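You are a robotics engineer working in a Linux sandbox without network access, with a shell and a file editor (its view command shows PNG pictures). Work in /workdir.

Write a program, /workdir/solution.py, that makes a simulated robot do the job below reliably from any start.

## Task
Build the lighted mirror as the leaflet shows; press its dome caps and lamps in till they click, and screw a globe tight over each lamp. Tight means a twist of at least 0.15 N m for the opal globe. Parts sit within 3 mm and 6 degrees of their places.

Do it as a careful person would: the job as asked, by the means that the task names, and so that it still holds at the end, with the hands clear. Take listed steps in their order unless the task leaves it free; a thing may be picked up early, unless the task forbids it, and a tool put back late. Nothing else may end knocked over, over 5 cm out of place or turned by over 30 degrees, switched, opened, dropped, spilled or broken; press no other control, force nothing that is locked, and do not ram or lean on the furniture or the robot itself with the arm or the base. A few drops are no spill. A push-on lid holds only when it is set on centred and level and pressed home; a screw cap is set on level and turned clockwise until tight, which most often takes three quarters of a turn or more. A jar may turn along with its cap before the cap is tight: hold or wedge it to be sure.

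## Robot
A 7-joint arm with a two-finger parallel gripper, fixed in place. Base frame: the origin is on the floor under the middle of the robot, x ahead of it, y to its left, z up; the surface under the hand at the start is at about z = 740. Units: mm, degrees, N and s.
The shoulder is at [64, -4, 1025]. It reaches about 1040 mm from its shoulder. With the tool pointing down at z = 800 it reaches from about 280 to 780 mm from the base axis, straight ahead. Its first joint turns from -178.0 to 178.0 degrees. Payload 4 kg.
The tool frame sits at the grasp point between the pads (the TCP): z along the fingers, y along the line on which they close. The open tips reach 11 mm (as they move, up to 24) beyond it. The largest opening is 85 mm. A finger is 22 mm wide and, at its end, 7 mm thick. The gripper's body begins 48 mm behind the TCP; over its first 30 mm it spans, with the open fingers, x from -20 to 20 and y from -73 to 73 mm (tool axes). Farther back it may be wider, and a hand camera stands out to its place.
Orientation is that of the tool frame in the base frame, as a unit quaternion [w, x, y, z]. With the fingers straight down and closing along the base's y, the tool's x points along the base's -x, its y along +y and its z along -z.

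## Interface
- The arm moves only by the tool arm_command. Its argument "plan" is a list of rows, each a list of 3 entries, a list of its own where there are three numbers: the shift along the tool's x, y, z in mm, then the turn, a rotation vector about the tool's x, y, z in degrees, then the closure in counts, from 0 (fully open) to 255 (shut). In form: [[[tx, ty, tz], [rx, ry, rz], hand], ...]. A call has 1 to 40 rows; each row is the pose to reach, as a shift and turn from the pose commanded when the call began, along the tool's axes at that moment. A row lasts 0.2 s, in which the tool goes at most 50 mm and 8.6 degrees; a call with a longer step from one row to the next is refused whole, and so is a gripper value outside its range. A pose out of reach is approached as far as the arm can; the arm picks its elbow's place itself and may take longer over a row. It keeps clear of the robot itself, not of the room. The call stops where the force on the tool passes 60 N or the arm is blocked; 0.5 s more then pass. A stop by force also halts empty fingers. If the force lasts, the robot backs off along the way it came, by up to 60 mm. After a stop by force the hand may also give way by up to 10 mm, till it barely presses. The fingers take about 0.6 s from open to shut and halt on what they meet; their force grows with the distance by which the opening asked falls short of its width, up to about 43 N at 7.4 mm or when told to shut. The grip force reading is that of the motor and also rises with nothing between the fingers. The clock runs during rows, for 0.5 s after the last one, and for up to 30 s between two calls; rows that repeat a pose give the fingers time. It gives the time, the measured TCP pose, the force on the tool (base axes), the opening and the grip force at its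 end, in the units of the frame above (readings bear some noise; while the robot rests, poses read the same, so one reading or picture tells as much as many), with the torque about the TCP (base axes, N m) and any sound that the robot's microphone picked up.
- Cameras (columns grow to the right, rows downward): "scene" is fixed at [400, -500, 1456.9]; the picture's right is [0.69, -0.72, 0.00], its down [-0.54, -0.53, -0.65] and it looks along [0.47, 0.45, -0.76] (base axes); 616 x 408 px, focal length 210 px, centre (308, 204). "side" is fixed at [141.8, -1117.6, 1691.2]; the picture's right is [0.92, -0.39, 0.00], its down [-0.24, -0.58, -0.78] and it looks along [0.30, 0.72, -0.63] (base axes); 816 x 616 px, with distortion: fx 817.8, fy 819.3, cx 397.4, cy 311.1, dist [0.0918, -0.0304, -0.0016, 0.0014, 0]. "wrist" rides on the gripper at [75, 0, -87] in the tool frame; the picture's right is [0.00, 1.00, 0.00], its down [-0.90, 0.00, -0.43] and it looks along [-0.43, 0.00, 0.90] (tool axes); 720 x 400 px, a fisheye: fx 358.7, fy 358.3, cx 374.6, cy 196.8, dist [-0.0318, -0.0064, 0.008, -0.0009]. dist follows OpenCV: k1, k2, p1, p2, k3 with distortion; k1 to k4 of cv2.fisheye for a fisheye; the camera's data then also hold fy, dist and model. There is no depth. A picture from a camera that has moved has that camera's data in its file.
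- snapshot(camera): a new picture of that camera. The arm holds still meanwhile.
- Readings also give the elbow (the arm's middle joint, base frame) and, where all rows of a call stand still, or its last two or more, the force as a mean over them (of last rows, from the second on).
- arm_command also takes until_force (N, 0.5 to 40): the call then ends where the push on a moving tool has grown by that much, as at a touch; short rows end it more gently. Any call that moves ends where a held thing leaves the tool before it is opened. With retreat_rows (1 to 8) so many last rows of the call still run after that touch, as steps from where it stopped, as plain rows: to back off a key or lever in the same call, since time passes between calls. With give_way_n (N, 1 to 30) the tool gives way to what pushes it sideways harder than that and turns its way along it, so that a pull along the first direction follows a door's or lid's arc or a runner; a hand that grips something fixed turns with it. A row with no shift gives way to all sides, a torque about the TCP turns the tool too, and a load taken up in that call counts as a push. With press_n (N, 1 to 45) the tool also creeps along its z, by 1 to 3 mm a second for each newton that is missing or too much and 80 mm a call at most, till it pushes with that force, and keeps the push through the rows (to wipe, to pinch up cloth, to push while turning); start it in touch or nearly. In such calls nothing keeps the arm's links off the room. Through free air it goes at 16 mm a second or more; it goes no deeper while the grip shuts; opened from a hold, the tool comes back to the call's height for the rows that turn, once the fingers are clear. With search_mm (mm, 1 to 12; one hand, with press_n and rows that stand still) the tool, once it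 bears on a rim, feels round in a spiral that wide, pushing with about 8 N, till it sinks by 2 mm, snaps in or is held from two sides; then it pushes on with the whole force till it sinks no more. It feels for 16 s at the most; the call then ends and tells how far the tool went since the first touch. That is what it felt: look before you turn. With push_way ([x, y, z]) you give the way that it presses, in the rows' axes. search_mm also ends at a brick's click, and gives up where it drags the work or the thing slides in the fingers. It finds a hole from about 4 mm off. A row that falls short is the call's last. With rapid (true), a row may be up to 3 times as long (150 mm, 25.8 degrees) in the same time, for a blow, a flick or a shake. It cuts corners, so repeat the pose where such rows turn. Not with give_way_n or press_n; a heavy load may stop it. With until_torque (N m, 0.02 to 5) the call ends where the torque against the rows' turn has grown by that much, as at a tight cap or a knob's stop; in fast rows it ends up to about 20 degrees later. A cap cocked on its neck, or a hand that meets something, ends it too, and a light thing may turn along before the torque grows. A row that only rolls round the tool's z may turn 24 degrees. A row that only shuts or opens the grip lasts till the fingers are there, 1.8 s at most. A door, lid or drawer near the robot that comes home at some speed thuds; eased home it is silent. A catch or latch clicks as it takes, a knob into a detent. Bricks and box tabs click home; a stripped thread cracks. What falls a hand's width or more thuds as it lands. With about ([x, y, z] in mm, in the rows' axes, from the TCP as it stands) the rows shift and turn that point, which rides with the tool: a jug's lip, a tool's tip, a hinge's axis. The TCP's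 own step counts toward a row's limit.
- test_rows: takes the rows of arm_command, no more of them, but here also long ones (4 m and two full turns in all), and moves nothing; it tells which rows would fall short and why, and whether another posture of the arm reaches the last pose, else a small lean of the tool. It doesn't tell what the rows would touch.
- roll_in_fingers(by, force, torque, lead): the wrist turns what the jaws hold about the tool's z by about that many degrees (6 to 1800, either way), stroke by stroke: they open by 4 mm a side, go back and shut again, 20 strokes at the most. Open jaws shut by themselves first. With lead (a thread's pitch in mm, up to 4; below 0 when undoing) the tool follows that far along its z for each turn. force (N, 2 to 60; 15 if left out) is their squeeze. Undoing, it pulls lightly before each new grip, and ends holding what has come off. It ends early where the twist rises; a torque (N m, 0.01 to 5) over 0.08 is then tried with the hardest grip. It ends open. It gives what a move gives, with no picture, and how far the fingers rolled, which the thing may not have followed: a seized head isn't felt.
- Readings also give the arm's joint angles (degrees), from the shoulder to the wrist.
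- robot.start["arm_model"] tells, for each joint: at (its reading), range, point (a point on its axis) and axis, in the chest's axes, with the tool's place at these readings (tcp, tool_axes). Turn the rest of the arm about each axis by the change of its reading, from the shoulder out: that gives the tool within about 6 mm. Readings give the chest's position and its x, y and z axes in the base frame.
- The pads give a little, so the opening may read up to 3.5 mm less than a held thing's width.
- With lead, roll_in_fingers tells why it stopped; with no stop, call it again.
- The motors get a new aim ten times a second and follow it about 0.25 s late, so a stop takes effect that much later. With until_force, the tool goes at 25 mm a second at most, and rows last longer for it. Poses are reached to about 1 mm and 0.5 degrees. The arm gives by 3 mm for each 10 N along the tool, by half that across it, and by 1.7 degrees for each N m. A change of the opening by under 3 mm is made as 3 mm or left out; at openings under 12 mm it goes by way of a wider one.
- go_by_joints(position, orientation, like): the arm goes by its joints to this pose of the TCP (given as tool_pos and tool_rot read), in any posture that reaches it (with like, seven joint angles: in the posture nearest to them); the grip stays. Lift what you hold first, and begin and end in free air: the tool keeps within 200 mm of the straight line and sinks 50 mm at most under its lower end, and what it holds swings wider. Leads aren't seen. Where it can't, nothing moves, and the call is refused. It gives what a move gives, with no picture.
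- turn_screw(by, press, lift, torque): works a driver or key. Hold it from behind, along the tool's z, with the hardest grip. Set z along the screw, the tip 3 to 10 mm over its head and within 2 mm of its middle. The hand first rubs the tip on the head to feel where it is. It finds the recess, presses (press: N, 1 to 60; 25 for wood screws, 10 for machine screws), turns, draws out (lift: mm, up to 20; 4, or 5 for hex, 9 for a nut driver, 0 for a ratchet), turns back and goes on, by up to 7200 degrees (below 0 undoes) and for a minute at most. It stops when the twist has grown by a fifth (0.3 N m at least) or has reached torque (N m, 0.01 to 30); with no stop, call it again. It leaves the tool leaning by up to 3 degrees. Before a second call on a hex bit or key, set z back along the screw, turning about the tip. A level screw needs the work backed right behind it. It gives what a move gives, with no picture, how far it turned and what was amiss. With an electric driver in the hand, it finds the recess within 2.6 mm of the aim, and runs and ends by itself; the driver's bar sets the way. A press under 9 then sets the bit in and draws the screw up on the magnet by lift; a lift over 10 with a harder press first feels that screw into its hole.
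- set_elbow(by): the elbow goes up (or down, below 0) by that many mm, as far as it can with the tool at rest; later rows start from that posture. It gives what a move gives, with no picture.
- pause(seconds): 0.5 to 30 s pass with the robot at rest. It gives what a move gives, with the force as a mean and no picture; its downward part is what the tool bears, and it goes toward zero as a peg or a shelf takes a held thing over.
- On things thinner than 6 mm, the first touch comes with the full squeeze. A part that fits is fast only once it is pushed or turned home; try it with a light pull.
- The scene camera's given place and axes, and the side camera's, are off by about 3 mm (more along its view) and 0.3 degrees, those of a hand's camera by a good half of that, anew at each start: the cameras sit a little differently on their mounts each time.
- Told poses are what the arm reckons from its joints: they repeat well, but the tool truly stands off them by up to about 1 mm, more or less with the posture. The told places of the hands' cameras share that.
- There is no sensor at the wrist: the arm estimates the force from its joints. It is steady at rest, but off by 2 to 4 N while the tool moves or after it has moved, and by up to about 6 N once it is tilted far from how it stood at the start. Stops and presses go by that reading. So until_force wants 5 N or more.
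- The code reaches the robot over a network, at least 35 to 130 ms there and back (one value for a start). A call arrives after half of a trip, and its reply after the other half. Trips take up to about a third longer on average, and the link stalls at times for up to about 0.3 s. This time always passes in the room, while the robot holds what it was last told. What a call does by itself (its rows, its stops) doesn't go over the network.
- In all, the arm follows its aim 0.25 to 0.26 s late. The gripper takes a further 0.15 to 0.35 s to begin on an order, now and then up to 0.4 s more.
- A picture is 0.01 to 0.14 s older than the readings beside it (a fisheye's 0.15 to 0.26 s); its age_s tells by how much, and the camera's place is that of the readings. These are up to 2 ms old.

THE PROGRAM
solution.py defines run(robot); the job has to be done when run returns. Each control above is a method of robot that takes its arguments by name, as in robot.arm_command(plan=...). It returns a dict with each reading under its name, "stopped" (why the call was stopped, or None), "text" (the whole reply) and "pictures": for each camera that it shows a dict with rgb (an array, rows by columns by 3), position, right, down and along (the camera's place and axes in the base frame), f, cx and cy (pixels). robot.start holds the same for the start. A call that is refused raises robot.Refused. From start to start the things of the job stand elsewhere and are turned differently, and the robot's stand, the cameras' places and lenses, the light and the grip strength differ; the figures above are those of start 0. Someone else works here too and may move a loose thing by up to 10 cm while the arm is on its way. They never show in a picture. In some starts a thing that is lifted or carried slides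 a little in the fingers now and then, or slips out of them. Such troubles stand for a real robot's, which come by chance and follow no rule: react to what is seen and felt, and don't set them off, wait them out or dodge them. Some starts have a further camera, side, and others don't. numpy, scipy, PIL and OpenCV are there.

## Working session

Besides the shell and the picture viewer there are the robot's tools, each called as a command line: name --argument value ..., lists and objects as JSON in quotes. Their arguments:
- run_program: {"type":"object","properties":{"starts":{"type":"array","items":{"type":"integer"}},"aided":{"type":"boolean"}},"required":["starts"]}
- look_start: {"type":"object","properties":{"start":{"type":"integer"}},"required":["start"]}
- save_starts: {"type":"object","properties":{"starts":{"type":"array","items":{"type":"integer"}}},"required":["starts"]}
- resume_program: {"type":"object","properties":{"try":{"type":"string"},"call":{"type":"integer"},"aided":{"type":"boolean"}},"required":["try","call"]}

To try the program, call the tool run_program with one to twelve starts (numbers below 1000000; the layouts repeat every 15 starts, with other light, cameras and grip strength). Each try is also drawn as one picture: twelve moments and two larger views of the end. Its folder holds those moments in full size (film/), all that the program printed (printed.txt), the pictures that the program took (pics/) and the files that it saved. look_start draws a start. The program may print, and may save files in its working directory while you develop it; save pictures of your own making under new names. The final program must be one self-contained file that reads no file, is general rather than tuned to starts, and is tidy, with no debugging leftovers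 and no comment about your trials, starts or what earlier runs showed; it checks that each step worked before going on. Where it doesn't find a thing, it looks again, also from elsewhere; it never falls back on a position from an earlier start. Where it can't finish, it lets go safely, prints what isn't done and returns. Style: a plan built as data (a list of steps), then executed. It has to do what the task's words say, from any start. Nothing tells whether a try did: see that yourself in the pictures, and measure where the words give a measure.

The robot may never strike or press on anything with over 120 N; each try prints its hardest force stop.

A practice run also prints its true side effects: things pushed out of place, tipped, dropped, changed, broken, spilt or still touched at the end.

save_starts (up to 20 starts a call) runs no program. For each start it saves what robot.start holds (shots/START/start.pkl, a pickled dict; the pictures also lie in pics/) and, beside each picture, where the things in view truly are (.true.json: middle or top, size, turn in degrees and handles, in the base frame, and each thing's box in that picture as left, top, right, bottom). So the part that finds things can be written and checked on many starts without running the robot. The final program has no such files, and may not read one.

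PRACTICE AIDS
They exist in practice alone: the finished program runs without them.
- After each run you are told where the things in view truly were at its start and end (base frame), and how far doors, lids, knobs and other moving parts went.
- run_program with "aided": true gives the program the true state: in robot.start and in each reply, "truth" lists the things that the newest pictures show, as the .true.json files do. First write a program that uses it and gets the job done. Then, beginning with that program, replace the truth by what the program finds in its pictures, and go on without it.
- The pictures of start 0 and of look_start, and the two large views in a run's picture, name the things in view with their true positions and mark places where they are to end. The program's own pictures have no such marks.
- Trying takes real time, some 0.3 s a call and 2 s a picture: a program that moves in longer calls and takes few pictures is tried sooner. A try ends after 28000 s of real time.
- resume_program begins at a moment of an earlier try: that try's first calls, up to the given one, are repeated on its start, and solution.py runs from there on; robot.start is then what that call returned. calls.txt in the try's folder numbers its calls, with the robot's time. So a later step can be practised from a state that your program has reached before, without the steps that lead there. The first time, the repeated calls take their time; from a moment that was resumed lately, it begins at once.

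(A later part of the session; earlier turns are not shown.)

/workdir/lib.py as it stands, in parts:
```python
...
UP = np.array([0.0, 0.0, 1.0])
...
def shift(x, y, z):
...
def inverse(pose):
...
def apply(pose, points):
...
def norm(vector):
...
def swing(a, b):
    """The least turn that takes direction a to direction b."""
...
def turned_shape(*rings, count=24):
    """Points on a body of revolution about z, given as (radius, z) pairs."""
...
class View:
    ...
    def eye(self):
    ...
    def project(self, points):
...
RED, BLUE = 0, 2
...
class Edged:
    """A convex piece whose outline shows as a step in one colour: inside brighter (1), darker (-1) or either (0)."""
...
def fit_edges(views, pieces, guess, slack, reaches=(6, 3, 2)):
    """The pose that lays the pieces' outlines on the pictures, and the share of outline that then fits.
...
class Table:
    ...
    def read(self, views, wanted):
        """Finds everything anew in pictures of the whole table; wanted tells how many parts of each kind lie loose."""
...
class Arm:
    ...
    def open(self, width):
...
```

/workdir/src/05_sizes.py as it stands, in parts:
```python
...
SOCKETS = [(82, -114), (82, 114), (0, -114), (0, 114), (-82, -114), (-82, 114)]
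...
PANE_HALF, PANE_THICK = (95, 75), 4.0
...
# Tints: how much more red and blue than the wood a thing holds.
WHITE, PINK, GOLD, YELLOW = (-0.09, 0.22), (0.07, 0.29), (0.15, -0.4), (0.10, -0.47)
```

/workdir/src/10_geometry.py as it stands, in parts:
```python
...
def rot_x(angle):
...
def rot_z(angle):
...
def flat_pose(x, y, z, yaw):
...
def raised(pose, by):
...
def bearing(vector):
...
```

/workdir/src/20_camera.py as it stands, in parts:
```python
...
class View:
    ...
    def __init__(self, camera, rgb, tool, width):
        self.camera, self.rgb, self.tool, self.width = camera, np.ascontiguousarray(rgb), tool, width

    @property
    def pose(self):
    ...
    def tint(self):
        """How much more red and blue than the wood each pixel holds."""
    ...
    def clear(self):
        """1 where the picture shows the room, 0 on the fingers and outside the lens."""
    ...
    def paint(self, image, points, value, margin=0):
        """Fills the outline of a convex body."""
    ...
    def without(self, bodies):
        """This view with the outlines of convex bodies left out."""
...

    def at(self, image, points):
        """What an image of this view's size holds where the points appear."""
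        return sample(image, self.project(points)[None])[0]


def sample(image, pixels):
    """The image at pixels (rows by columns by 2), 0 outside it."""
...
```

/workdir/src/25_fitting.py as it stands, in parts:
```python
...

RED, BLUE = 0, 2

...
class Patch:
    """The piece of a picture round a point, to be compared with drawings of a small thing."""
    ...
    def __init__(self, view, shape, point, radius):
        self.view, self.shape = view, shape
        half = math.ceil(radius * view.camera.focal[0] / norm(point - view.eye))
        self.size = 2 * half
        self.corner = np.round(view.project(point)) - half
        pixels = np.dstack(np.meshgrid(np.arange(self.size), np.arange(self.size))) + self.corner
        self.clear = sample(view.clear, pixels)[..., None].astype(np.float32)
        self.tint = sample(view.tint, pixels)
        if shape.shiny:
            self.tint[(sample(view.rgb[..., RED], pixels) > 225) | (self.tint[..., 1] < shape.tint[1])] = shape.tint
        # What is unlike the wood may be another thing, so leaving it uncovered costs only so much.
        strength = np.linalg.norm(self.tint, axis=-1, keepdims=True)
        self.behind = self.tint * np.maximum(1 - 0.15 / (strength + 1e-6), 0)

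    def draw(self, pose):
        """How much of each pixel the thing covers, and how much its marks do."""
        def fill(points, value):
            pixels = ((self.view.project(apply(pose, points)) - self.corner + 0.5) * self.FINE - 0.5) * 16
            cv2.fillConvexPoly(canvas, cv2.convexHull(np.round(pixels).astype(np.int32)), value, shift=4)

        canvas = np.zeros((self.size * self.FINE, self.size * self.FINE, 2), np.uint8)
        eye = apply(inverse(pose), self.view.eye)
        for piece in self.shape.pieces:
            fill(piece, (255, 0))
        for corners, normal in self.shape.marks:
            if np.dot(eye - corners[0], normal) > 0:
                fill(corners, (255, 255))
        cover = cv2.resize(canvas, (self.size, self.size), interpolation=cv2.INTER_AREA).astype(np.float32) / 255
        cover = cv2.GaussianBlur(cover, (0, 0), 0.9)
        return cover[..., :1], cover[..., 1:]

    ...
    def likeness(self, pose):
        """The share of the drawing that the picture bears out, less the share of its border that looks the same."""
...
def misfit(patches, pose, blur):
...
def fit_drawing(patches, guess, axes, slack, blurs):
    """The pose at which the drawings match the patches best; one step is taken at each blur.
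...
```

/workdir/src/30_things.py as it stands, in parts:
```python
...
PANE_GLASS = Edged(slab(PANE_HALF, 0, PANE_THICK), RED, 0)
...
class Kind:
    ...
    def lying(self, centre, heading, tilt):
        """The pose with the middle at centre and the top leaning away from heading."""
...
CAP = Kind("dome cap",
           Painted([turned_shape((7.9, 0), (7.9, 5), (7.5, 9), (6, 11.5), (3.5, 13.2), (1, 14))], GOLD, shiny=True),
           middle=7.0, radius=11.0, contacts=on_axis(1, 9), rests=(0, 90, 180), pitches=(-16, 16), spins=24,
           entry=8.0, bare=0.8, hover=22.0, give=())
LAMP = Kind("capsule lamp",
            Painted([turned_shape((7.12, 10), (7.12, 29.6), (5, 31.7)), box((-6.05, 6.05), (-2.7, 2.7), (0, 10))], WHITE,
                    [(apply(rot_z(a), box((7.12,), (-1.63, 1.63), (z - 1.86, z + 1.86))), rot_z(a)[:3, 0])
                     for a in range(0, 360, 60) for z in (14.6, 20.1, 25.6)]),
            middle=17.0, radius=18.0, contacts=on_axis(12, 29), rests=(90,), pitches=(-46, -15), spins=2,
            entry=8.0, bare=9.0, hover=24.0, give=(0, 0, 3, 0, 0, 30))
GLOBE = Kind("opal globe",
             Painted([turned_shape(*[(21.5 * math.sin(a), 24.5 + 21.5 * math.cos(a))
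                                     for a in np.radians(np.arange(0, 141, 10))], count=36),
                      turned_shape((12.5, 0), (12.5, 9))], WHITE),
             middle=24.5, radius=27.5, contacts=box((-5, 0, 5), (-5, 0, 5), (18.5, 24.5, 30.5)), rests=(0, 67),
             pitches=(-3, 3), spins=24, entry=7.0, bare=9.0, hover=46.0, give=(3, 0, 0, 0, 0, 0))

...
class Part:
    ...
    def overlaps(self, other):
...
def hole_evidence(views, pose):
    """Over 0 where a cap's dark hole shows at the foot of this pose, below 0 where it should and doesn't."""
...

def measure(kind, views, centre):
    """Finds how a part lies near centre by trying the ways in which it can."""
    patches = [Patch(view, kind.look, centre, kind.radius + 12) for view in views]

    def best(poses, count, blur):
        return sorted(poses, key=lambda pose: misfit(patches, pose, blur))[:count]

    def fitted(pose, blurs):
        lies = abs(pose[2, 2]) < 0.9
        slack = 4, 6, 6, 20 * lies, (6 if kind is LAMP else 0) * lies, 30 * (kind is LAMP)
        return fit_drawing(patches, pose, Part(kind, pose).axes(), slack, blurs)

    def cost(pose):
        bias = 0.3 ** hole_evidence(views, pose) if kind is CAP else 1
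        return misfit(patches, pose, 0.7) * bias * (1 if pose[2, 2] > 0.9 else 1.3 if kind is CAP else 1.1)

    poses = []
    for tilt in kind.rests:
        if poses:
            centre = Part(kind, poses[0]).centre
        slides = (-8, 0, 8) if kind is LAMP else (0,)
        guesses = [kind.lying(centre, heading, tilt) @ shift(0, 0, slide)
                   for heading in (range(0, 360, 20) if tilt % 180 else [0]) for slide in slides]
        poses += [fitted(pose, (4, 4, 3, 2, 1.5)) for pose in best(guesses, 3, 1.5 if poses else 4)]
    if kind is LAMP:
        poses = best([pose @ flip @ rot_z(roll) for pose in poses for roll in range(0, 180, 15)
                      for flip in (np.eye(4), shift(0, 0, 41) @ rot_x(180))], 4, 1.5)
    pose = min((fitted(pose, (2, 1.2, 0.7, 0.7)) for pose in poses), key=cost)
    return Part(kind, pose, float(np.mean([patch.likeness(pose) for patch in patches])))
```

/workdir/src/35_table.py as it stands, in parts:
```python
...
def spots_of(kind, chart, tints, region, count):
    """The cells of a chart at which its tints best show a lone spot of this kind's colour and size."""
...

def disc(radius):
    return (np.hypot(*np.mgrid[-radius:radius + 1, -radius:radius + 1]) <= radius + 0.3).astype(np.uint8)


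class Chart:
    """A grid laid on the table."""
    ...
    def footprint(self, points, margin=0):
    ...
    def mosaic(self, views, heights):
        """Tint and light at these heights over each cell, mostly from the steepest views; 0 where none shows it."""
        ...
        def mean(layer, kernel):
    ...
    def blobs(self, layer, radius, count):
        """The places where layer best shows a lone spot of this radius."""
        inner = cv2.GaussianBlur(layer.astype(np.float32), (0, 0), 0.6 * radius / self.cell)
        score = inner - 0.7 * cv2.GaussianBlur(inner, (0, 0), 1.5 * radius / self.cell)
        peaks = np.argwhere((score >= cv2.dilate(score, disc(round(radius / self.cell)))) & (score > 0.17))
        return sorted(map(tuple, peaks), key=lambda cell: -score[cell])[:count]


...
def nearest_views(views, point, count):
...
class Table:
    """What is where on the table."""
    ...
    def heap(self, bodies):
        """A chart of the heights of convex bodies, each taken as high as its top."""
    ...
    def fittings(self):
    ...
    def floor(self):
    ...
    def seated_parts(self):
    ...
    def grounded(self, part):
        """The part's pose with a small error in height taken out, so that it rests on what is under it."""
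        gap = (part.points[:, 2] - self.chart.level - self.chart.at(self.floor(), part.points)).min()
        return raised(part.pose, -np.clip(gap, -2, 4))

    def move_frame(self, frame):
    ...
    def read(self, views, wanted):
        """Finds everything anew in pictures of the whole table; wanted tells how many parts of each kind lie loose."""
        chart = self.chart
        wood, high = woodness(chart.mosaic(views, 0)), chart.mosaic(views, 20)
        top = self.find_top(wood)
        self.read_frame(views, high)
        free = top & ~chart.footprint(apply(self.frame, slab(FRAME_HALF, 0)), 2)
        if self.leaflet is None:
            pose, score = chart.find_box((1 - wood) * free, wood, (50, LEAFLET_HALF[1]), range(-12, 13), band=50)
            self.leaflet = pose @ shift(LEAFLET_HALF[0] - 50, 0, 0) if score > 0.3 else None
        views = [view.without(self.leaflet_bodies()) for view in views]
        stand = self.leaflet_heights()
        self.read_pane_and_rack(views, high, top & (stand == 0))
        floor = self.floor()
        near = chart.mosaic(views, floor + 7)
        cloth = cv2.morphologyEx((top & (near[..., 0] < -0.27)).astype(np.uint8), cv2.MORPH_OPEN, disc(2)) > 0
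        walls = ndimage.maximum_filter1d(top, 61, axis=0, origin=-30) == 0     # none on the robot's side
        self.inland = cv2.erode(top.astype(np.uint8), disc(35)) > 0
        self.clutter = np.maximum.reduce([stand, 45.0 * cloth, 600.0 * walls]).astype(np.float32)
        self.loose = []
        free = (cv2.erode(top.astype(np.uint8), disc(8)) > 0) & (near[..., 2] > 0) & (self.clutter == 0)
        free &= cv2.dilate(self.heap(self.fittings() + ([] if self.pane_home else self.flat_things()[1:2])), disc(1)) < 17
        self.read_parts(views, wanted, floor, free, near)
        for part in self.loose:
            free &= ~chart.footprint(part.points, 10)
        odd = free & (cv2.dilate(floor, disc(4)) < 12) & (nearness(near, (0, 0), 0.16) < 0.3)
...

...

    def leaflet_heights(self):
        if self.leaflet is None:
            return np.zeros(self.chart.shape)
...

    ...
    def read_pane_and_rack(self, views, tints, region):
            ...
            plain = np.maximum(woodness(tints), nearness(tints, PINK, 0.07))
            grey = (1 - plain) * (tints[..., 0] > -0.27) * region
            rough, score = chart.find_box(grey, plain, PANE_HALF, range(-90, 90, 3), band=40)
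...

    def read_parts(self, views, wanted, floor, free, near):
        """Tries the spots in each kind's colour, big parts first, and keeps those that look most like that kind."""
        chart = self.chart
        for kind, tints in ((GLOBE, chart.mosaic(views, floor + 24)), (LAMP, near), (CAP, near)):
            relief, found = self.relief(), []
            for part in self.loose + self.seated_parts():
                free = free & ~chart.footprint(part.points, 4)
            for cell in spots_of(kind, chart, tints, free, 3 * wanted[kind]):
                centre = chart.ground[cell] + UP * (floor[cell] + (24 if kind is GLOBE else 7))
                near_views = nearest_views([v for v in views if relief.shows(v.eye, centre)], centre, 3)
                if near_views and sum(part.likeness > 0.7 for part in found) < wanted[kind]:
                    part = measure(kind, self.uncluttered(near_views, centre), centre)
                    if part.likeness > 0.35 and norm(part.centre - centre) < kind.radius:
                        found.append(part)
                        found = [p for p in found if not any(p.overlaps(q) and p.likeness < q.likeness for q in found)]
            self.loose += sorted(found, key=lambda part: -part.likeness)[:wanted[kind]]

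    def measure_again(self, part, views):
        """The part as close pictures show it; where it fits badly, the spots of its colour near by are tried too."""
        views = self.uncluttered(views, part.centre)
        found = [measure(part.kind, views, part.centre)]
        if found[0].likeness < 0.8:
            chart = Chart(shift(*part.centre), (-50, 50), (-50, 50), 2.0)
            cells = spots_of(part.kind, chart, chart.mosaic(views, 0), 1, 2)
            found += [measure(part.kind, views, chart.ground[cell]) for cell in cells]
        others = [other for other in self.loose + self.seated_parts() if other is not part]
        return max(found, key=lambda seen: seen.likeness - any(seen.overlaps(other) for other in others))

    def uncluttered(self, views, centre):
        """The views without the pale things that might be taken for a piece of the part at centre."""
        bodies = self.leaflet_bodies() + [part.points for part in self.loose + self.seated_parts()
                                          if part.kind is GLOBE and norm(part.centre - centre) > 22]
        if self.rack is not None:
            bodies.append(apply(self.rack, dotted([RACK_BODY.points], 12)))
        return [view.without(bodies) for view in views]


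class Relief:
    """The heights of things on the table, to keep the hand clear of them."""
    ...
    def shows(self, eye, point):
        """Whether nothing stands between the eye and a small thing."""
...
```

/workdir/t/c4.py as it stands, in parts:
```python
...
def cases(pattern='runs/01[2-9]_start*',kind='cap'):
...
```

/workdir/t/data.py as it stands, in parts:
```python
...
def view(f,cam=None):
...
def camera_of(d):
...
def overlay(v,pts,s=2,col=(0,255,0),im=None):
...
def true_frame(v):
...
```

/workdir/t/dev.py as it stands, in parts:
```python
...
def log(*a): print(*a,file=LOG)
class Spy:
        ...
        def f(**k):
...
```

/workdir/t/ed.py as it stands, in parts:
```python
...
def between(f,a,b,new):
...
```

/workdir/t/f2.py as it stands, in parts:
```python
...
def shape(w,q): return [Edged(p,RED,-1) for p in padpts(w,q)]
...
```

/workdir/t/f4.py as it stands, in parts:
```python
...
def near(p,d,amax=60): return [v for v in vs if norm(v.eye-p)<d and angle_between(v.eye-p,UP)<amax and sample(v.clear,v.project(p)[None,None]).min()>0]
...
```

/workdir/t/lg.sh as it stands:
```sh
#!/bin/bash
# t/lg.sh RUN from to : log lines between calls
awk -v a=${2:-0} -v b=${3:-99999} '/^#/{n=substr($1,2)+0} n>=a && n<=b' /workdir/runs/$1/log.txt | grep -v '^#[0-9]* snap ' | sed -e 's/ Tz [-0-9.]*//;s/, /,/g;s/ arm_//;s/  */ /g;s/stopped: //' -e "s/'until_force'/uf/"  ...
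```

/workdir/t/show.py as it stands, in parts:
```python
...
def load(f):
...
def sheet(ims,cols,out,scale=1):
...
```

```bash
cd /workdir && cat > t/c9.py <<'E'
from t.data import *
import os
rows=[];ims=[]
def ball(view,centre,R=21.5):
    ray=centre-view.eye; d=norm(ray); k=R*R/d/d
    return apply(shift(*(centre-ray*k))@swing(UP,ray),turned_shape((R*math.sqrt(1-k),0),count=120))
for d in sorted(glob.glob('runs/015_start*')):
    cam=camera_of(d); hs=sorted(glob.glob(d+'/h*.pk'))
    for a,b in zip(hs,hs[1:]):
        n,pose,w=pickle.load(open(a,'rb')); n2,pose2,_=pickle.load(open(b,'rb'))
        if 'globe' not in n or 'globe' not in n2 or int(b[-7:-3])-int(a[-7:-3])>12: continue
        r=[]
        for f in(a,b):
            v=view(d+'/v'+f[-7:-3]+'.pkl',cam); c=apply(v.tool@pose,(0,0,24.5))
            ts=[t for t in v.truth if 'globe' in t['name'] and norm(t['centre']-c)<8]
            tr=apply(inverse(v.tool),np.array(ts[0]['centre'])+1.5*UP) if ts else np.full(3,np.nan)
            axes=shift(*c)@v.tool@shift(*-v.tool[:3,3])@np.eye(4); axes[:3,:3]=v.tool[:3,:3]; axes[:3,3]=c
            piece=Edged(apply(inverse(axes),ball(v,c)),BLUE,1,straight=False)
            p,fit=fit_edges([v],[piece],axes,np.array([3,.5,1,.01,.01,.01]),(8,4,2))
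            e=apply(inverse(v.tool),p[:3,3]); r+=[tr[0],e[0],e[1],e[2]-apply(pose,(0,0,24.5))[2],fit]
            if len(rows)%8==0: ims.append(cv2.resize(overlay(v,v.project(apply(p,piece.points)))[250:750,450:1050],(300,250)))
        rows.append([apply(pose,(0,0,24.5))[0],apply(pose2,(0,0,24.5))[0]]+r)
R=np.array(rows); print(len(R)); print('before,refit | truth ex ey dz fit | truth ex ey dz fit'); print(np.nanmean(R,0).round(2)); print(np.nanstd(R,0).round(2))
for name,i in(('before',0),('refit',1),('edge1',3),('edge2',8)):
    e=R[:,i]-np.nanmean(R[:,[2,7]],1); print(name,np.nanmean(e).round(2),np.nanstd(e).round(2),np.nanmax(np.abs(e)).round(2))
print('edge1-edge2',np.std(R[:,3]-R[:,8]).round(2))
sheet(ims[:8],4,'v/a.png')
E
python3 -m t.c9 2>&1 | grep -v Warn
```

```text
  e=R[:,i]-np.nanmean(R[:,[2,7]],1); print(name,np.nanmean(e).round(2),np.nanstd(e).round(2),np.nanmax(np.abs(e)).round(2))
45
before,refit | truth ex ey dz fit | truth ex ey dz fit
[-0.06 -0.57  0.49  1.64  0.   -1.37  0.53  0.42  1.42 -0.01 -1.43  0.45]
[0.38 0.59 0.62 0.84 0.08 1.02 0.22 0.72 1.37 0.09 1.05 0.17]
before -0.59 0.59 1.87
refit -1.12 0.69 3.18
edge1 1.05 0.89 2.49
edge2 0.91 1.05 2.22
edge1-edge2 1.49
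```

View /workdir/v/a.png

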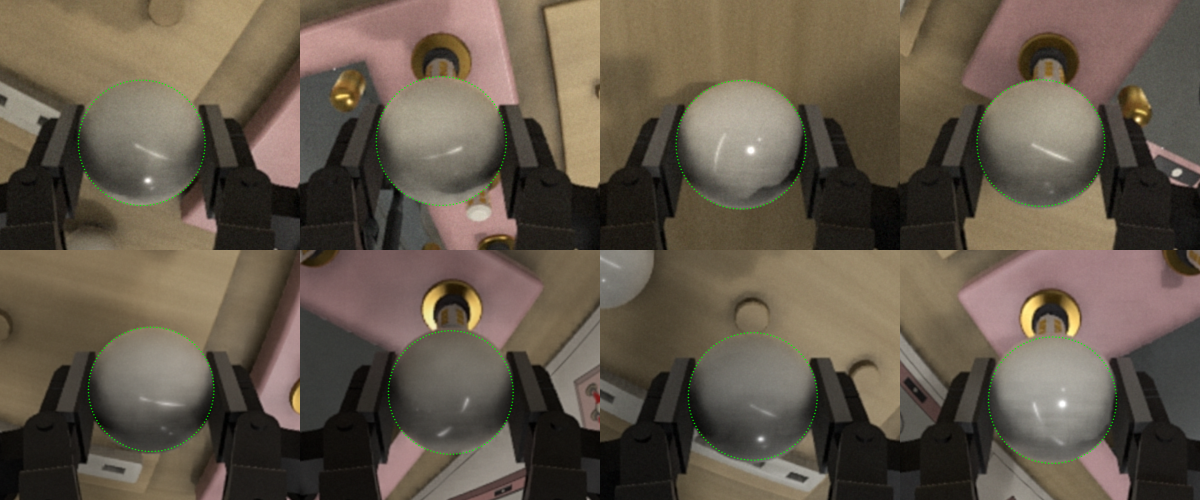

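```bash
cd /workdir && cat > t/s2.py <<'E'
import re,sys,glob,numpy as np
for d in sorted(glob.glob('runs/%s_start*'%sys.argv[1])):
    L=open(d+'/log.txt').read().split('\n'); th=[]; n=''; kind='pane'
    for l in L:
        if l.startswith('#'): n=l.split()[0]
        if l.startswith('= inspected'): kind=l.split()[3]
        if l.startswith('= grasp'): th=[]
        m=re.match(r'= truth-hold in tool axes \[(.*)\] tilt (\S+) \(mine (\S+)\) yaw (\S+) \(mine (\S+)\)',l)
        if m:
            v=np.array(m[1].split(),float); dt=float(m[2])-float(m[3]); dy=(float(m[4])-float(m[5])+90)%180-90
            if np.abs(v).max()>2.6 or (abs(dt)>5 and abs(dt)<80) or (kind=='lamp' and float(m[2])<10 and abs(dy)>8) or kind=='pane' and (np.abs(v).max()>2 or abs(dy)>2): print(d[-7:],n,kind,v,'dtilt %.0f dyaw %.0f'%(dt,dy),'(%d)'%len(th))
            th.append(v)
E
python3 t/s2.py 015
```

```text
_start0 #34 pane [-0.1 -1.7  0.4] dtilt -0 dyaw -90 (0)
_start0 #674 globe [ 3.5 -0.7  0.5] dtilt -0 dyaw 90 (1)
_start1 #34 pane [-0.3 -1.3 -0.4] dtilt -0 dyaw -90 (0)
start12 #34 pane [-0.7 -0.5  0.2] dtilt -0 dyaw 90 (0)
start14 #34 pane [ 0.1 -0.7  0.2] dtilt -0 dyaw -90 (0)
start14 #322 lamp [ 2.8 -0.4  0.9] dtilt -0 dyaw 0 (0)
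_start2 #35 pane [ 1.5 -0.9 -0.1] dtilt -0 dyaw -90 (0)
_start3 #34 pane [-1.1  0.9  0.1] dtilt -0 dyaw -90 (0)
_start4 #34 pane [-0.5 -1.   0.9] dtilt -0 dyaw -90 (0)
_start4 #498 globe [2.8 0.4 0.8] dtilt -0 dyaw 89 (0)
_start5 #34 pane [ 0.6 -1.1  2.6] dtilt 1 dyaw -89 (0)
_start5 #173 lamp [-1.5  0.2  3.5] dtilt 4 dyaw 2 (1)
_start6 #35 pane [-0.4 -1.4  0.3] dtilt -0 dyaw 90 (0)
_start7 #35 pane [ 0.4 -0.5 -0.3] dtilt -0 dyaw -90 (0)
_start7 #145 cap [ 3.2 -0.2 -1.6] dtilt 89 dyaw -1 (0)
_start7 #148 cap [ 3.5  0.4 -1.4] dtilt 89 dyaw -1 (1)
_start9 #34 pane [-0.  -1.5  0.6] dtilt -0 dyaw -90 (0)
```

```bash
cd /workdir && for s in 0 5; do grep -B4 -A3 REFUSED runs/015_start$s/log.txt | sed 's/ r[0-9]* / /;s/F \[[^]]*\] Tz [-0-9.]*//' | cut -c1-220; done; W=150 t/lg.sh 015_start12 935 950 | cut -c1-200; grep -c 'go_b' runs/015_start*/log.txt | tr '\n' ' ' | sed 's/runs.015_//g;s/.log.txt//g'
```

```text
= held hold [-2.2 -0.  24.4] alpha -39.0 skew 0.0 roll -19.1
!!! #248 test would fall short: row 13, 14, 15, 16 (row 13: joint 7 at its end (1 is at the shoulder); short by 4.0 mm and 64.0 degrees; another posture of the arm reaches the last pose)
#249 arm_ 4  t 477.5 [421.5, -327.2, 889.9]  w 14.1 j [24, 64, 70, 98, -7, 49, -88]
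#251 arm_ 5  t 479.2 [386.2, -294.7, 1000.1]  w 14.1 j [34, 53, 80, 101, 1, 57, -84]
REFUSED go_by_joints it found no way there; nothing moved
#252 arm_ 5  t 481.0 [385.8, -294.6, 1040.0]  w 14.1 j [35, 49, 82, 98, 3, 61, -82]
= rest 4.29 at [-196.1 -223.5   23.8] head -119 pitch 50
#254 arm_ 9  t 485.2 [422.0, -328.6, 793.2]  w 14.1 j [21, 73, 62, 97, -12, 44, -92]
= held hold [0.7  0.   7.15] alpha -7.2 skew 0.0 roll -3.2
= rest 1.76 at [-206.8 -232.    31.7] head 43 pitch -7
#645 arm_ 4  t 1283.2 [861.1, -123.3, 889.9]  w 41.9 j [-40, 92, -101, 33, 47, 63, 67]
#647 arm_ 11  t 1286.2 [494.9, -67.3, 999.8]  w 41.9 j [-90, 81, -105, 116, 49, 44, 30]
REFUSED go_by_joints it found no way there; nothing moved
#648 arm_ 5  t 1287.9 [494.4, -67.4, 1039.8]  w 41.9 j [-90, 77, -109, 113, 45, 47, 29]
= rest 1.63 at [-206.8 -232.    31.7] head 43 pitch -7
#650 arm_ 17  t 1292.3 [125.7, -469.5, 801.5]  w 41.9 j [-115, 68, -76, 96, 72, 81, 24]
#935 3 t 1672.5 r3062 [398.6,329.7,803.4] F [0.2,2.2,0.7] w 61.2 j [34,44,-24,97,31,50,46]
#936 12 {uf: 7.0} t 1675.6 r3065 [398.6,329.9,773.3] F [0.4,1.8,0.4] w 61.2 j [35,46,-22,98,33,46,44]
= lowered 0.0 [-0.1 -0.2]
#937 1 t 1677.5 r3068 [398.7,330.0,773.5] F [0.4,1.7,0.3] w 42.9 j [35,46,-22,98,33,46,44]
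#938 5 t 1679.2 r3070 [398.9,330.4,818.3] F [-1.1,1.4,-0.3] w 42.9 j [33,42,-25,96,30,52,47]
= refine opal globe [-203. 281.4 69.5] tilt 0.1 like 0.98 dTRUE [ 37.9 138.6 46.5] tilt 0 yaw -163.0 moved [ 0.4 -0.6 0. ]
= held hold [-0.89 0. 8.99] alpha -7.5 skew 0.0 roll 60.0
= rest 2.26 at [-199.7 -360.2 33.3] head -149 pitch -7
!!! #940 test would fall short: row 13,14,15,16,17,18,19,20 (row 13: joint 6,7 at its end (1 is at the shoulder); short by 6.0 mm and 48.0 degrees; an
#941 4 t 1681.2 r3078 [398.8,330.3,890.5] F [0.2,1.7,0.3] w 42.9 j [31,36,-28,92,26,62,51]
#943 5 t 1683.0 r3081 [374.9,306.5,1000.1] F [0.0,1.4,0.5] w 42.9 j [28,25,-32,88,20,75,57]
#944 go_b 0 t 1686.7 r3087 [374.9,307.0,1000.5] F [0.0,2.0,0.4] w 42.9 j [41,14,-4,100,2,56,-2]
!!! #945 test would fall short: row 13,14 (row 13: joint 7 at its end (1 is at the shoulder); short by 2.0 mm and 16.0 degrees; another posture of the
!!! TROUBLE a pose is out of reach
#946 5 t 1688.5 r3093 [375.1,306.6,1040.1] F [-0.6,2.6,0.6] w 42.9 j [40,12,-4,95,1,63,-1]
= rest 2.06 at [-163. 283.2 33.3] head 90 pitch -7
#948 9 t 1691.5 r3098 [439.6,330.7,803.1] F [-0.3,2.0,0.5] w 42.9 j [38,46,-10,87,16,54,34]
#949 16 {uf: 7.0} t 1695.0 r3103 [439.8,330.2,773.5] F [-1.1,1.9,2.0] w 42.9 j [38,49,-10,88,16,50,33] stopped in row 14: TOUCH
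= lowered 0.2 [-0.2 0.1]
#950 3 t 1696.2 r3105 [439.8,330.2,773.5] F [-1.0,2.0,1.8] w 42.9 j [38,49,-10,88,16,50,33]
start0:7 start1:4 start12:9 start14:9 start2:10 start3:2 start4:6 start5:6 start6:8 start7:9 start9:6 
```

```bash
cd /workdir && cp -r src src_015 && python3 - <<'P'
from t.ed import *
# --- camera
sub('src/20_camera.py','''        self.camera, self.rgb, self.tool, self.width = camera, np.ascontiguousarray(rgb), tool, width
''','''        self.camera, self.rgb, self.tool, self.width = camera, np.ascontiguousarray(rgb), tool, width
        self.mirror = None      # the height of the mirror under the thing looked at
''')
sub('src/20_camera.py','''    def at(self, image, points):
        """What an image''','''    def on_mirror(self, glass):
        """This view for a thing that lies on the glass, whose dim grey then counts as plain ground."""
        view, inside = copy.copy(self), np.zeros_like(self.clear)
        self.paint(inside, glass, 1)
        dim = inside * np.clip((1.0 - self.light) / 0.2, 0, 1) * (self.tint[..., 1] > 0)
        view.tint, view.mirror = self.tint * (1 - dim[..., None]), glass[:, 2].max()
        return view

    def at(self, image, points):
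        """What an image''')
# --- patches
sub('src/25_fitting.py','''        if shape.shiny:
            self.tint[(sample(view.rgb[..., RED], pixels) > 225) | (self.tint[..., 1] < shape.tint[1])] = shape.tint
''','''        if shape.shiny:
            self.tint = self.metal(sample(view.rgb[..., GREEN], pixels) > 235)[..., None] * np.float32(shape.tint)
''')
sub('src/25_fitting.py','RED, BLUE = 0, 2','RED, GREEN, BLUE = 0, 1, 2')
between('src/25_fitting.py','''    def draw(self, pose):''','''        cover = cv2.resize(canvas''','''    def metal(self, glare):
        """How much of each pixel is yellow metal: less blue than the ground, or a gleam within that."""
        blue = self.tint[..., 1]
        rim = np.hypot(*(np.mgrid[:self.size, :self.size] - self.size / 2)) > 0.35 * self.size
        metal = np.clip((np.clip(np.percentile(blue[rim], 30), -0.08, 0.2) - blue - 0.12) / 0.18, 0, 1)
        metal[glare & (blue < 0.25)] = 1
        solid = cv2.morphologyEx((metal > 0.5).astype(np.uint8), cv2.MORPH_OPEN, np.ones((2, 2), np.uint8))
        solid = ndimage.binary_fill_holes(cv2.morphologyEx(solid, cv2.MORPH_CLOSE, disc(max(1, self.size // 14))))
        metal = np.maximum(metal, cv2.erode(solid.astype(np.uint8), disc(1)))
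        return cv2.GaussianBlur(metal.astype(np.float32), (0, 0), 0.6)

    def draw(self, pose):
        """How much of each pixel the thing covers, and how much its marks do."""
        def fill(points, value):
            pixels = ((self.view.project(apply(image, points)) - self.corner + 0.5) * self.FINE - 0.5) * 16
            cv2.fillConvexPoly(canvas, cv2.convexHull(np.round(pixels).astype(np.int32)), value, shift=4)

        canvas = np.zeros((self.size * self.FINE, self.size * self.FINE, 2), np.uint8)
        images = [pose]
        if self.view.mirror is not None:
            images.insert(0, shift(0, 0, 2 * self.view.mirror) @ np.diag([1, 1, -1, 1]) @ pose)
        for image in images:
            eye = apply(inverse(image), self.view.eye)
            for piece in self.shape.pieces:
                fill(piece, (255, 0))
            for corners, normal in self.shape.marks:
                if np.dot(eye - corners[0], normal) > 0:
                    fill(corners, (255, 255))
''')
sub('src/35_table.py','''def disc(radius):
    return (np.hypot(*np.mgrid[-radius:radius + 1, -radius:radius + 1]) <= radius + 0.3).astype(np.uint8)


''','')
open('src/10_geometry.py','a').write('''

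def disc(radius):
    return (np.hypot(*np.mgrid[-radius:radius + 1, -radius:radius + 1]) <= radius + 0.3).astype(np.uint8)
''')
# --- measure
between('src/30_things.py','def measure(kind',None,'''def outline_misfit(patches, part):
    """The misfit of a part's outline alone: in each picture it may shift and change its size."""
    total = 0
    for patch in patches:
        axes = shift(*part.centre) @ swing(UP, patch.view.eye - part.centre)
        total += misfit([patch], fit_drawing([patch], part.pose, axes, (3, 3, 40, 0, 0, 0), (1.2, 0.8)), 0.7)
    return total


def measure(kind, views, centre):
    """Finds how a part lies near centre by trying the ways in which it can."""
    patches = [Patch(view, kind.look, centre, kind.radius + 12) for view in views]

    def best(poses, count, blur):
        return sorted(poses, key=lambda pose: misfit(patches, pose, blur))[:count]

    def fitted(pose, blurs):
        lies = abs(pose[2, 2]) < 0.9
        slack = 4, 6, 6, 20 * lies, (6 if kind is LAMP else 0) * lies, 30 * (kind is LAMP)
        return fit_drawing(patches, pose, Part(kind, pose).axes(), slack, blurs)

    def cost(pose):
        if kind is CAP:
            bias = 0.3 ** hole_evidence(views, pose) * (1 if pose[2, 2] > 0.9 else 1.6)
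            return outline_misfit(patches, Part(kind, pose)) * bias
        return misfit(patches, pose, 0.7) * (1 if pose[2, 2] > 0.9 else 1.1)

    poses = []
    for tilt in kind.rests:
        if poses:
            centre = Part(kind, poses[0]).centre
        slides = (-8, 0, 8) if kind is LAMP else (0,)
        guesses = [kind.lying(centre, heading, tilt) @ shift(0, 0, slide)
                   for heading in (range(0, 360, 20) if tilt % 180 else [0]) for slide in slides]
        if poses and kind is CAP:
            poses += sorted(guesses, key=cost)[:2]
        else:
            poses += [fitted(pose, (4, 4, 3, 2, 1.5)) for pose in best(guesses, 3, 1.5 if poses else 4)]
    if kind is LAMP:
        poses = best([pose @ flip @ rot_z(roll) for pose in poses for roll in range(0, 180, 15)
                      for flip in (np.eye(4), shift(0, 0, 41) @ rot_x(180))], 4, 1.5)
    pose = min((fitted(pose, (2, 1.2, 0.7, 0.7)) for pose in poses), key=cost)
    return Part(kind, pose, float(np.mean([patch.likeness(pose) for patch in patches])))
''')
sub('src/30_things.py','entry=8.0, bare=0.8,','entry=8.0, bare=2.2,')
sub('src/30_things.py','hover=46.0, give=(3, 0, 0, 0, 0, 0))','hover=46.0, give=())')
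# --- table
sub('src/35_table.py','& (score > 0.17))','& (score > 0.08))')
sub('src/35_table.py','''        return raised(part.pose, -np.clip(gap, -2, 4))''','''        return raised(part.pose, -np.clip(gap, -2, 4) if gap < 7 else -1)''')
between('src/35_table.py','''        cloth = cv2.morphologyEx(''','''        for part in self.loose:
            free &= ~chart.footprint(part.points, 10)''','''        cloth = self.cloth_heights(views, top & (near[..., 0] < CLOTH_RED))
        walls = ndimage.maximum_filter1d(top, 61, axis=0, origin=-30) == 0     # none on the robot's side
        self.inland = cv2.erode(top.astype(np.uint8), disc(35)) > 0
        self.clutter = np.maximum.reduce([stand, cloth, 600.0 * walls]).astype(np.float32)
        free = (cv2.erode(top.astype(np.uint8), disc(8)) > 0) & (near[..., 2] > 0) & (stand == 0) & (cloth < 20)
        covers = self.fittings() + ([] if self.pane_home else [apply(self.pane, PANE_GLASS.points)])
        free &= cv2.dilate(self.heap(covers), disc(1)) < 17
        self.read_parts(views, wanted, floor, free, near)
        free &= cv2.dilate(cloth, disc(6)) == 0
''')
sub('src/35_table.py','''    def leaflet_heights(self):''','''    def cloth_heights(self, views, blue):
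        """How high the cloth can be: a point is on it only where no picture shows the wood behind it."""
        heights = np.zeros(self.chart.shape, np.float32)
        cells = np.argwhere(cv2.morphologyEx(blue.astype(np.uint8), cv2.MORPH_OPEN, disc(2)))
        if len(cells):
            area = tuple(slice(low, high + 1) for low, high in zip(cells.min(0), cells.max(0)))
            wood = [view.clear * (view.tint[..., 0] > CLOTH_RED / 2).astype(np.float32) for view in views]
            for level in range(5, 50, 5):
                points = self.chart.ground[area] + level * UP
                hidden = [sample(layer, view.project(points)) < 0.5 for view, layer in zip(views, wood)]
                heights[area][blue[area] & np.all(hidden, 0)] = level + 3
        return cv2.morphologyEx(heights, cv2.MORPH_OPEN, disc(1))

    def leaflet_heights(self):''')
between('src/35_table.py','''    def read_parts(self''','''    def measure_again(''','''    def read_parts(self, views, wanted, floor, free, near):
        """Tries where parts were last seen and the spots in each kind's colour, and keeps what looks most like them."""
        chart, before, self.loose = self.chart, self.loose, []
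        glass = chart.footprint(apply(self.pane, PANE_GLASS.points))
        for kind, tints in ((GLOBE, chart.mosaic(views, floor + 24)), (LAMP, near), (CAP, near)):
            relief, found = self.relief(), []
            for part in self.loose + self.seated_parts():
                free = free & ~chart.footprint(part.points, 4)
            cells = [cell for region, more in ((free & ~glass, 8), (free & glass, 3))
                     for cell in spots_of(kind, chart, tints, region, wanted[kind] + more)]
            centres = [part.centre for part in before if part.kind is kind and part.likeness > 0.7]
            centres += [chart.ground[cell] + UP * (floor[cell] + (24 if kind is GLOBE else 7)) for cell in cells]
            if kind is GLOBE:
                centres += [apply(self.frame, (*at, SOCKET_TOP + 24)) for at in SOCKETS
                            if (LAMP, at) in self.seated and (GLOBE, at) not in self.seated]
            for centre in centres:
                sure = [part for part in found if part.likeness > 0.75]
                seeing = nearest_views([v for v in views if relief.shows(v.eye, centre + 7 * UP)], centre, 3)
                if len(seeing) < 2 or len(sure) >= wanted[kind] or any(norm(p.centre - centre) < 7 for p in sure):
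                    continue
                part = measure(kind, self.uncluttered(seeing, centre), centre)
                if part.likeness > 0.35 and norm(part.centre - centre) < kind.radius and not self.taken(part):
                    found.append(part)
                    found = [p for p in found if not any(p.overlaps(q) and p.likeness < q.likeness for q in found)]
            self.loose += sorted(found, key=lambda part: -part.likeness)[:wanted[kind]]

    def taken(self, seen, but=None):
        """Whether another part is known to be where this one is seen."""
        seated = [part for part in self.seated_parts() if part.kind is seen.kind or part.kind is GLOBE]
        return any(seen.overlaps(other) for other in self.loose + seated if other is not but)

''')
sub('src/35_table.py','''        others = [other for other in self.loose + self.seated_parts() if other is not part]
        return max(found, key=lambda seen: seen.likeness - any(seen.overlaps(other) for other in others))
''','''        return max(found, key=lambda seen: seen.likeness - self.taken(seen, but=part))
''')
sub('src/35_table.py','''        """The views without the pale things that might be taken for a piece of the part at centre."""''','''        """The views without the things that hide the part at centre or might be taken for a piece of it."""''')
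sub('src/35_table.py','''        return [view.without(bodies) for view in views]


class Relief''','''        views = [view.without(bodies) for view in views]
        for view in views:
            view.clear[ndimage.binary_dilation(view.tint[..., 0] < CLOTH_RED, iterations=2)] = 0
        if self.pane is not None and np.all(np.abs(apply(inverse(self.pane), centre)[:2]) < PANE_HALF):
            views = [view.on_mirror(apply(self.pane, PANE_GLASS.points)) for view in views]
        return views


class Relief''')
sub('src/35_table.py','(tints[..., 0] > -0.27) * region','(tints[..., 0] > CLOTH_RED) * region')
sub('src/05_sizes.py','''(0.15, -0.4), (0.10, -0.47)''','''(0.15, -0.4), (0.10, -0.47)
CLOTH_RED = -0.27                       # only the blue cloth holds less red than this''')
P
./mk.sh; cat > t/c10.py <<'E'
from t.c4 import *
import time
for d,fs,c,x in cases():
    vs=[view(f,camera_of(d)) for f in fs[:2]]; T=Table(true_frame(vs[0]) if any('frame' in t['name'] for t in vs[0].truth) else np.eye(4)); 
    if x['centre'][2]>765: T.pane_home=True; T.frame=flat_pose(596,-106,740,0); T.chart.level=740; T.move_frame(T.frame)
    t=time.time(); p=measure(CAP,T.uncluttered(vs,c),c); e=p.centre-x['centre']
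    if abs(p.tilt-x['tilt'])>10 or x['tilt']>20 or p.likeness<.85 or norm(e[:2])>1.8 or c[2]>765: print(d[-7:],fs[0][-8:],x['tilt'],round(p.tilt),round(p.likeness,2),e.round(1),round(bearing(p.pose[:3,2])-x['yaw']),'%.1fs'%(time.time()-t))
E
python3 -m t.c10
```

```text
_start0 0128.pkl 0 0 0.83 [-2.3 -0.8  2.5] 104 0.4s
_start1 0109.pkl 0 0 0.45 [ 0.8 -1.3 -4.7] -24 0.4s
_start1 0280.pkl 0 0 0.45 [ 0.7 -1.8 -4.6] -24 0.4s
_start1 0548.pkl 0 0 0.45 [ 0.9 -1.9 -4.4] -24 0.4s
start12 0158.pkl 90 90 1.0 [ 0.8 -0.2  0.8] 95 0.4s
start12 0215.pkl 90 90 1.0 [ 0.4 -0.6  0.4] 90 0.4s
start12 0269.pkl 90 90 1.0 [ 0.4 -0.6  0.3] 95 0.4s
_start3 0086.pkl 0 0 1.0 [0.9 1.6 0.5] -96 0.5s
_start3 0108.pkl 0 0 1.0 [0.5 1.8 1.6] 27 0.4s
_start7 0109.pkl 180 180 1.0 [-0.5 -0.1 -0.5] 167 0.4s
_start7 0134.pkl 90 90 0.99 [-0.6  0.2  0.1] -89 0.4s
_start7 0189.pkl 90 90 1.0 [-0.5 -0.4  0.6] -90 0.4s
```

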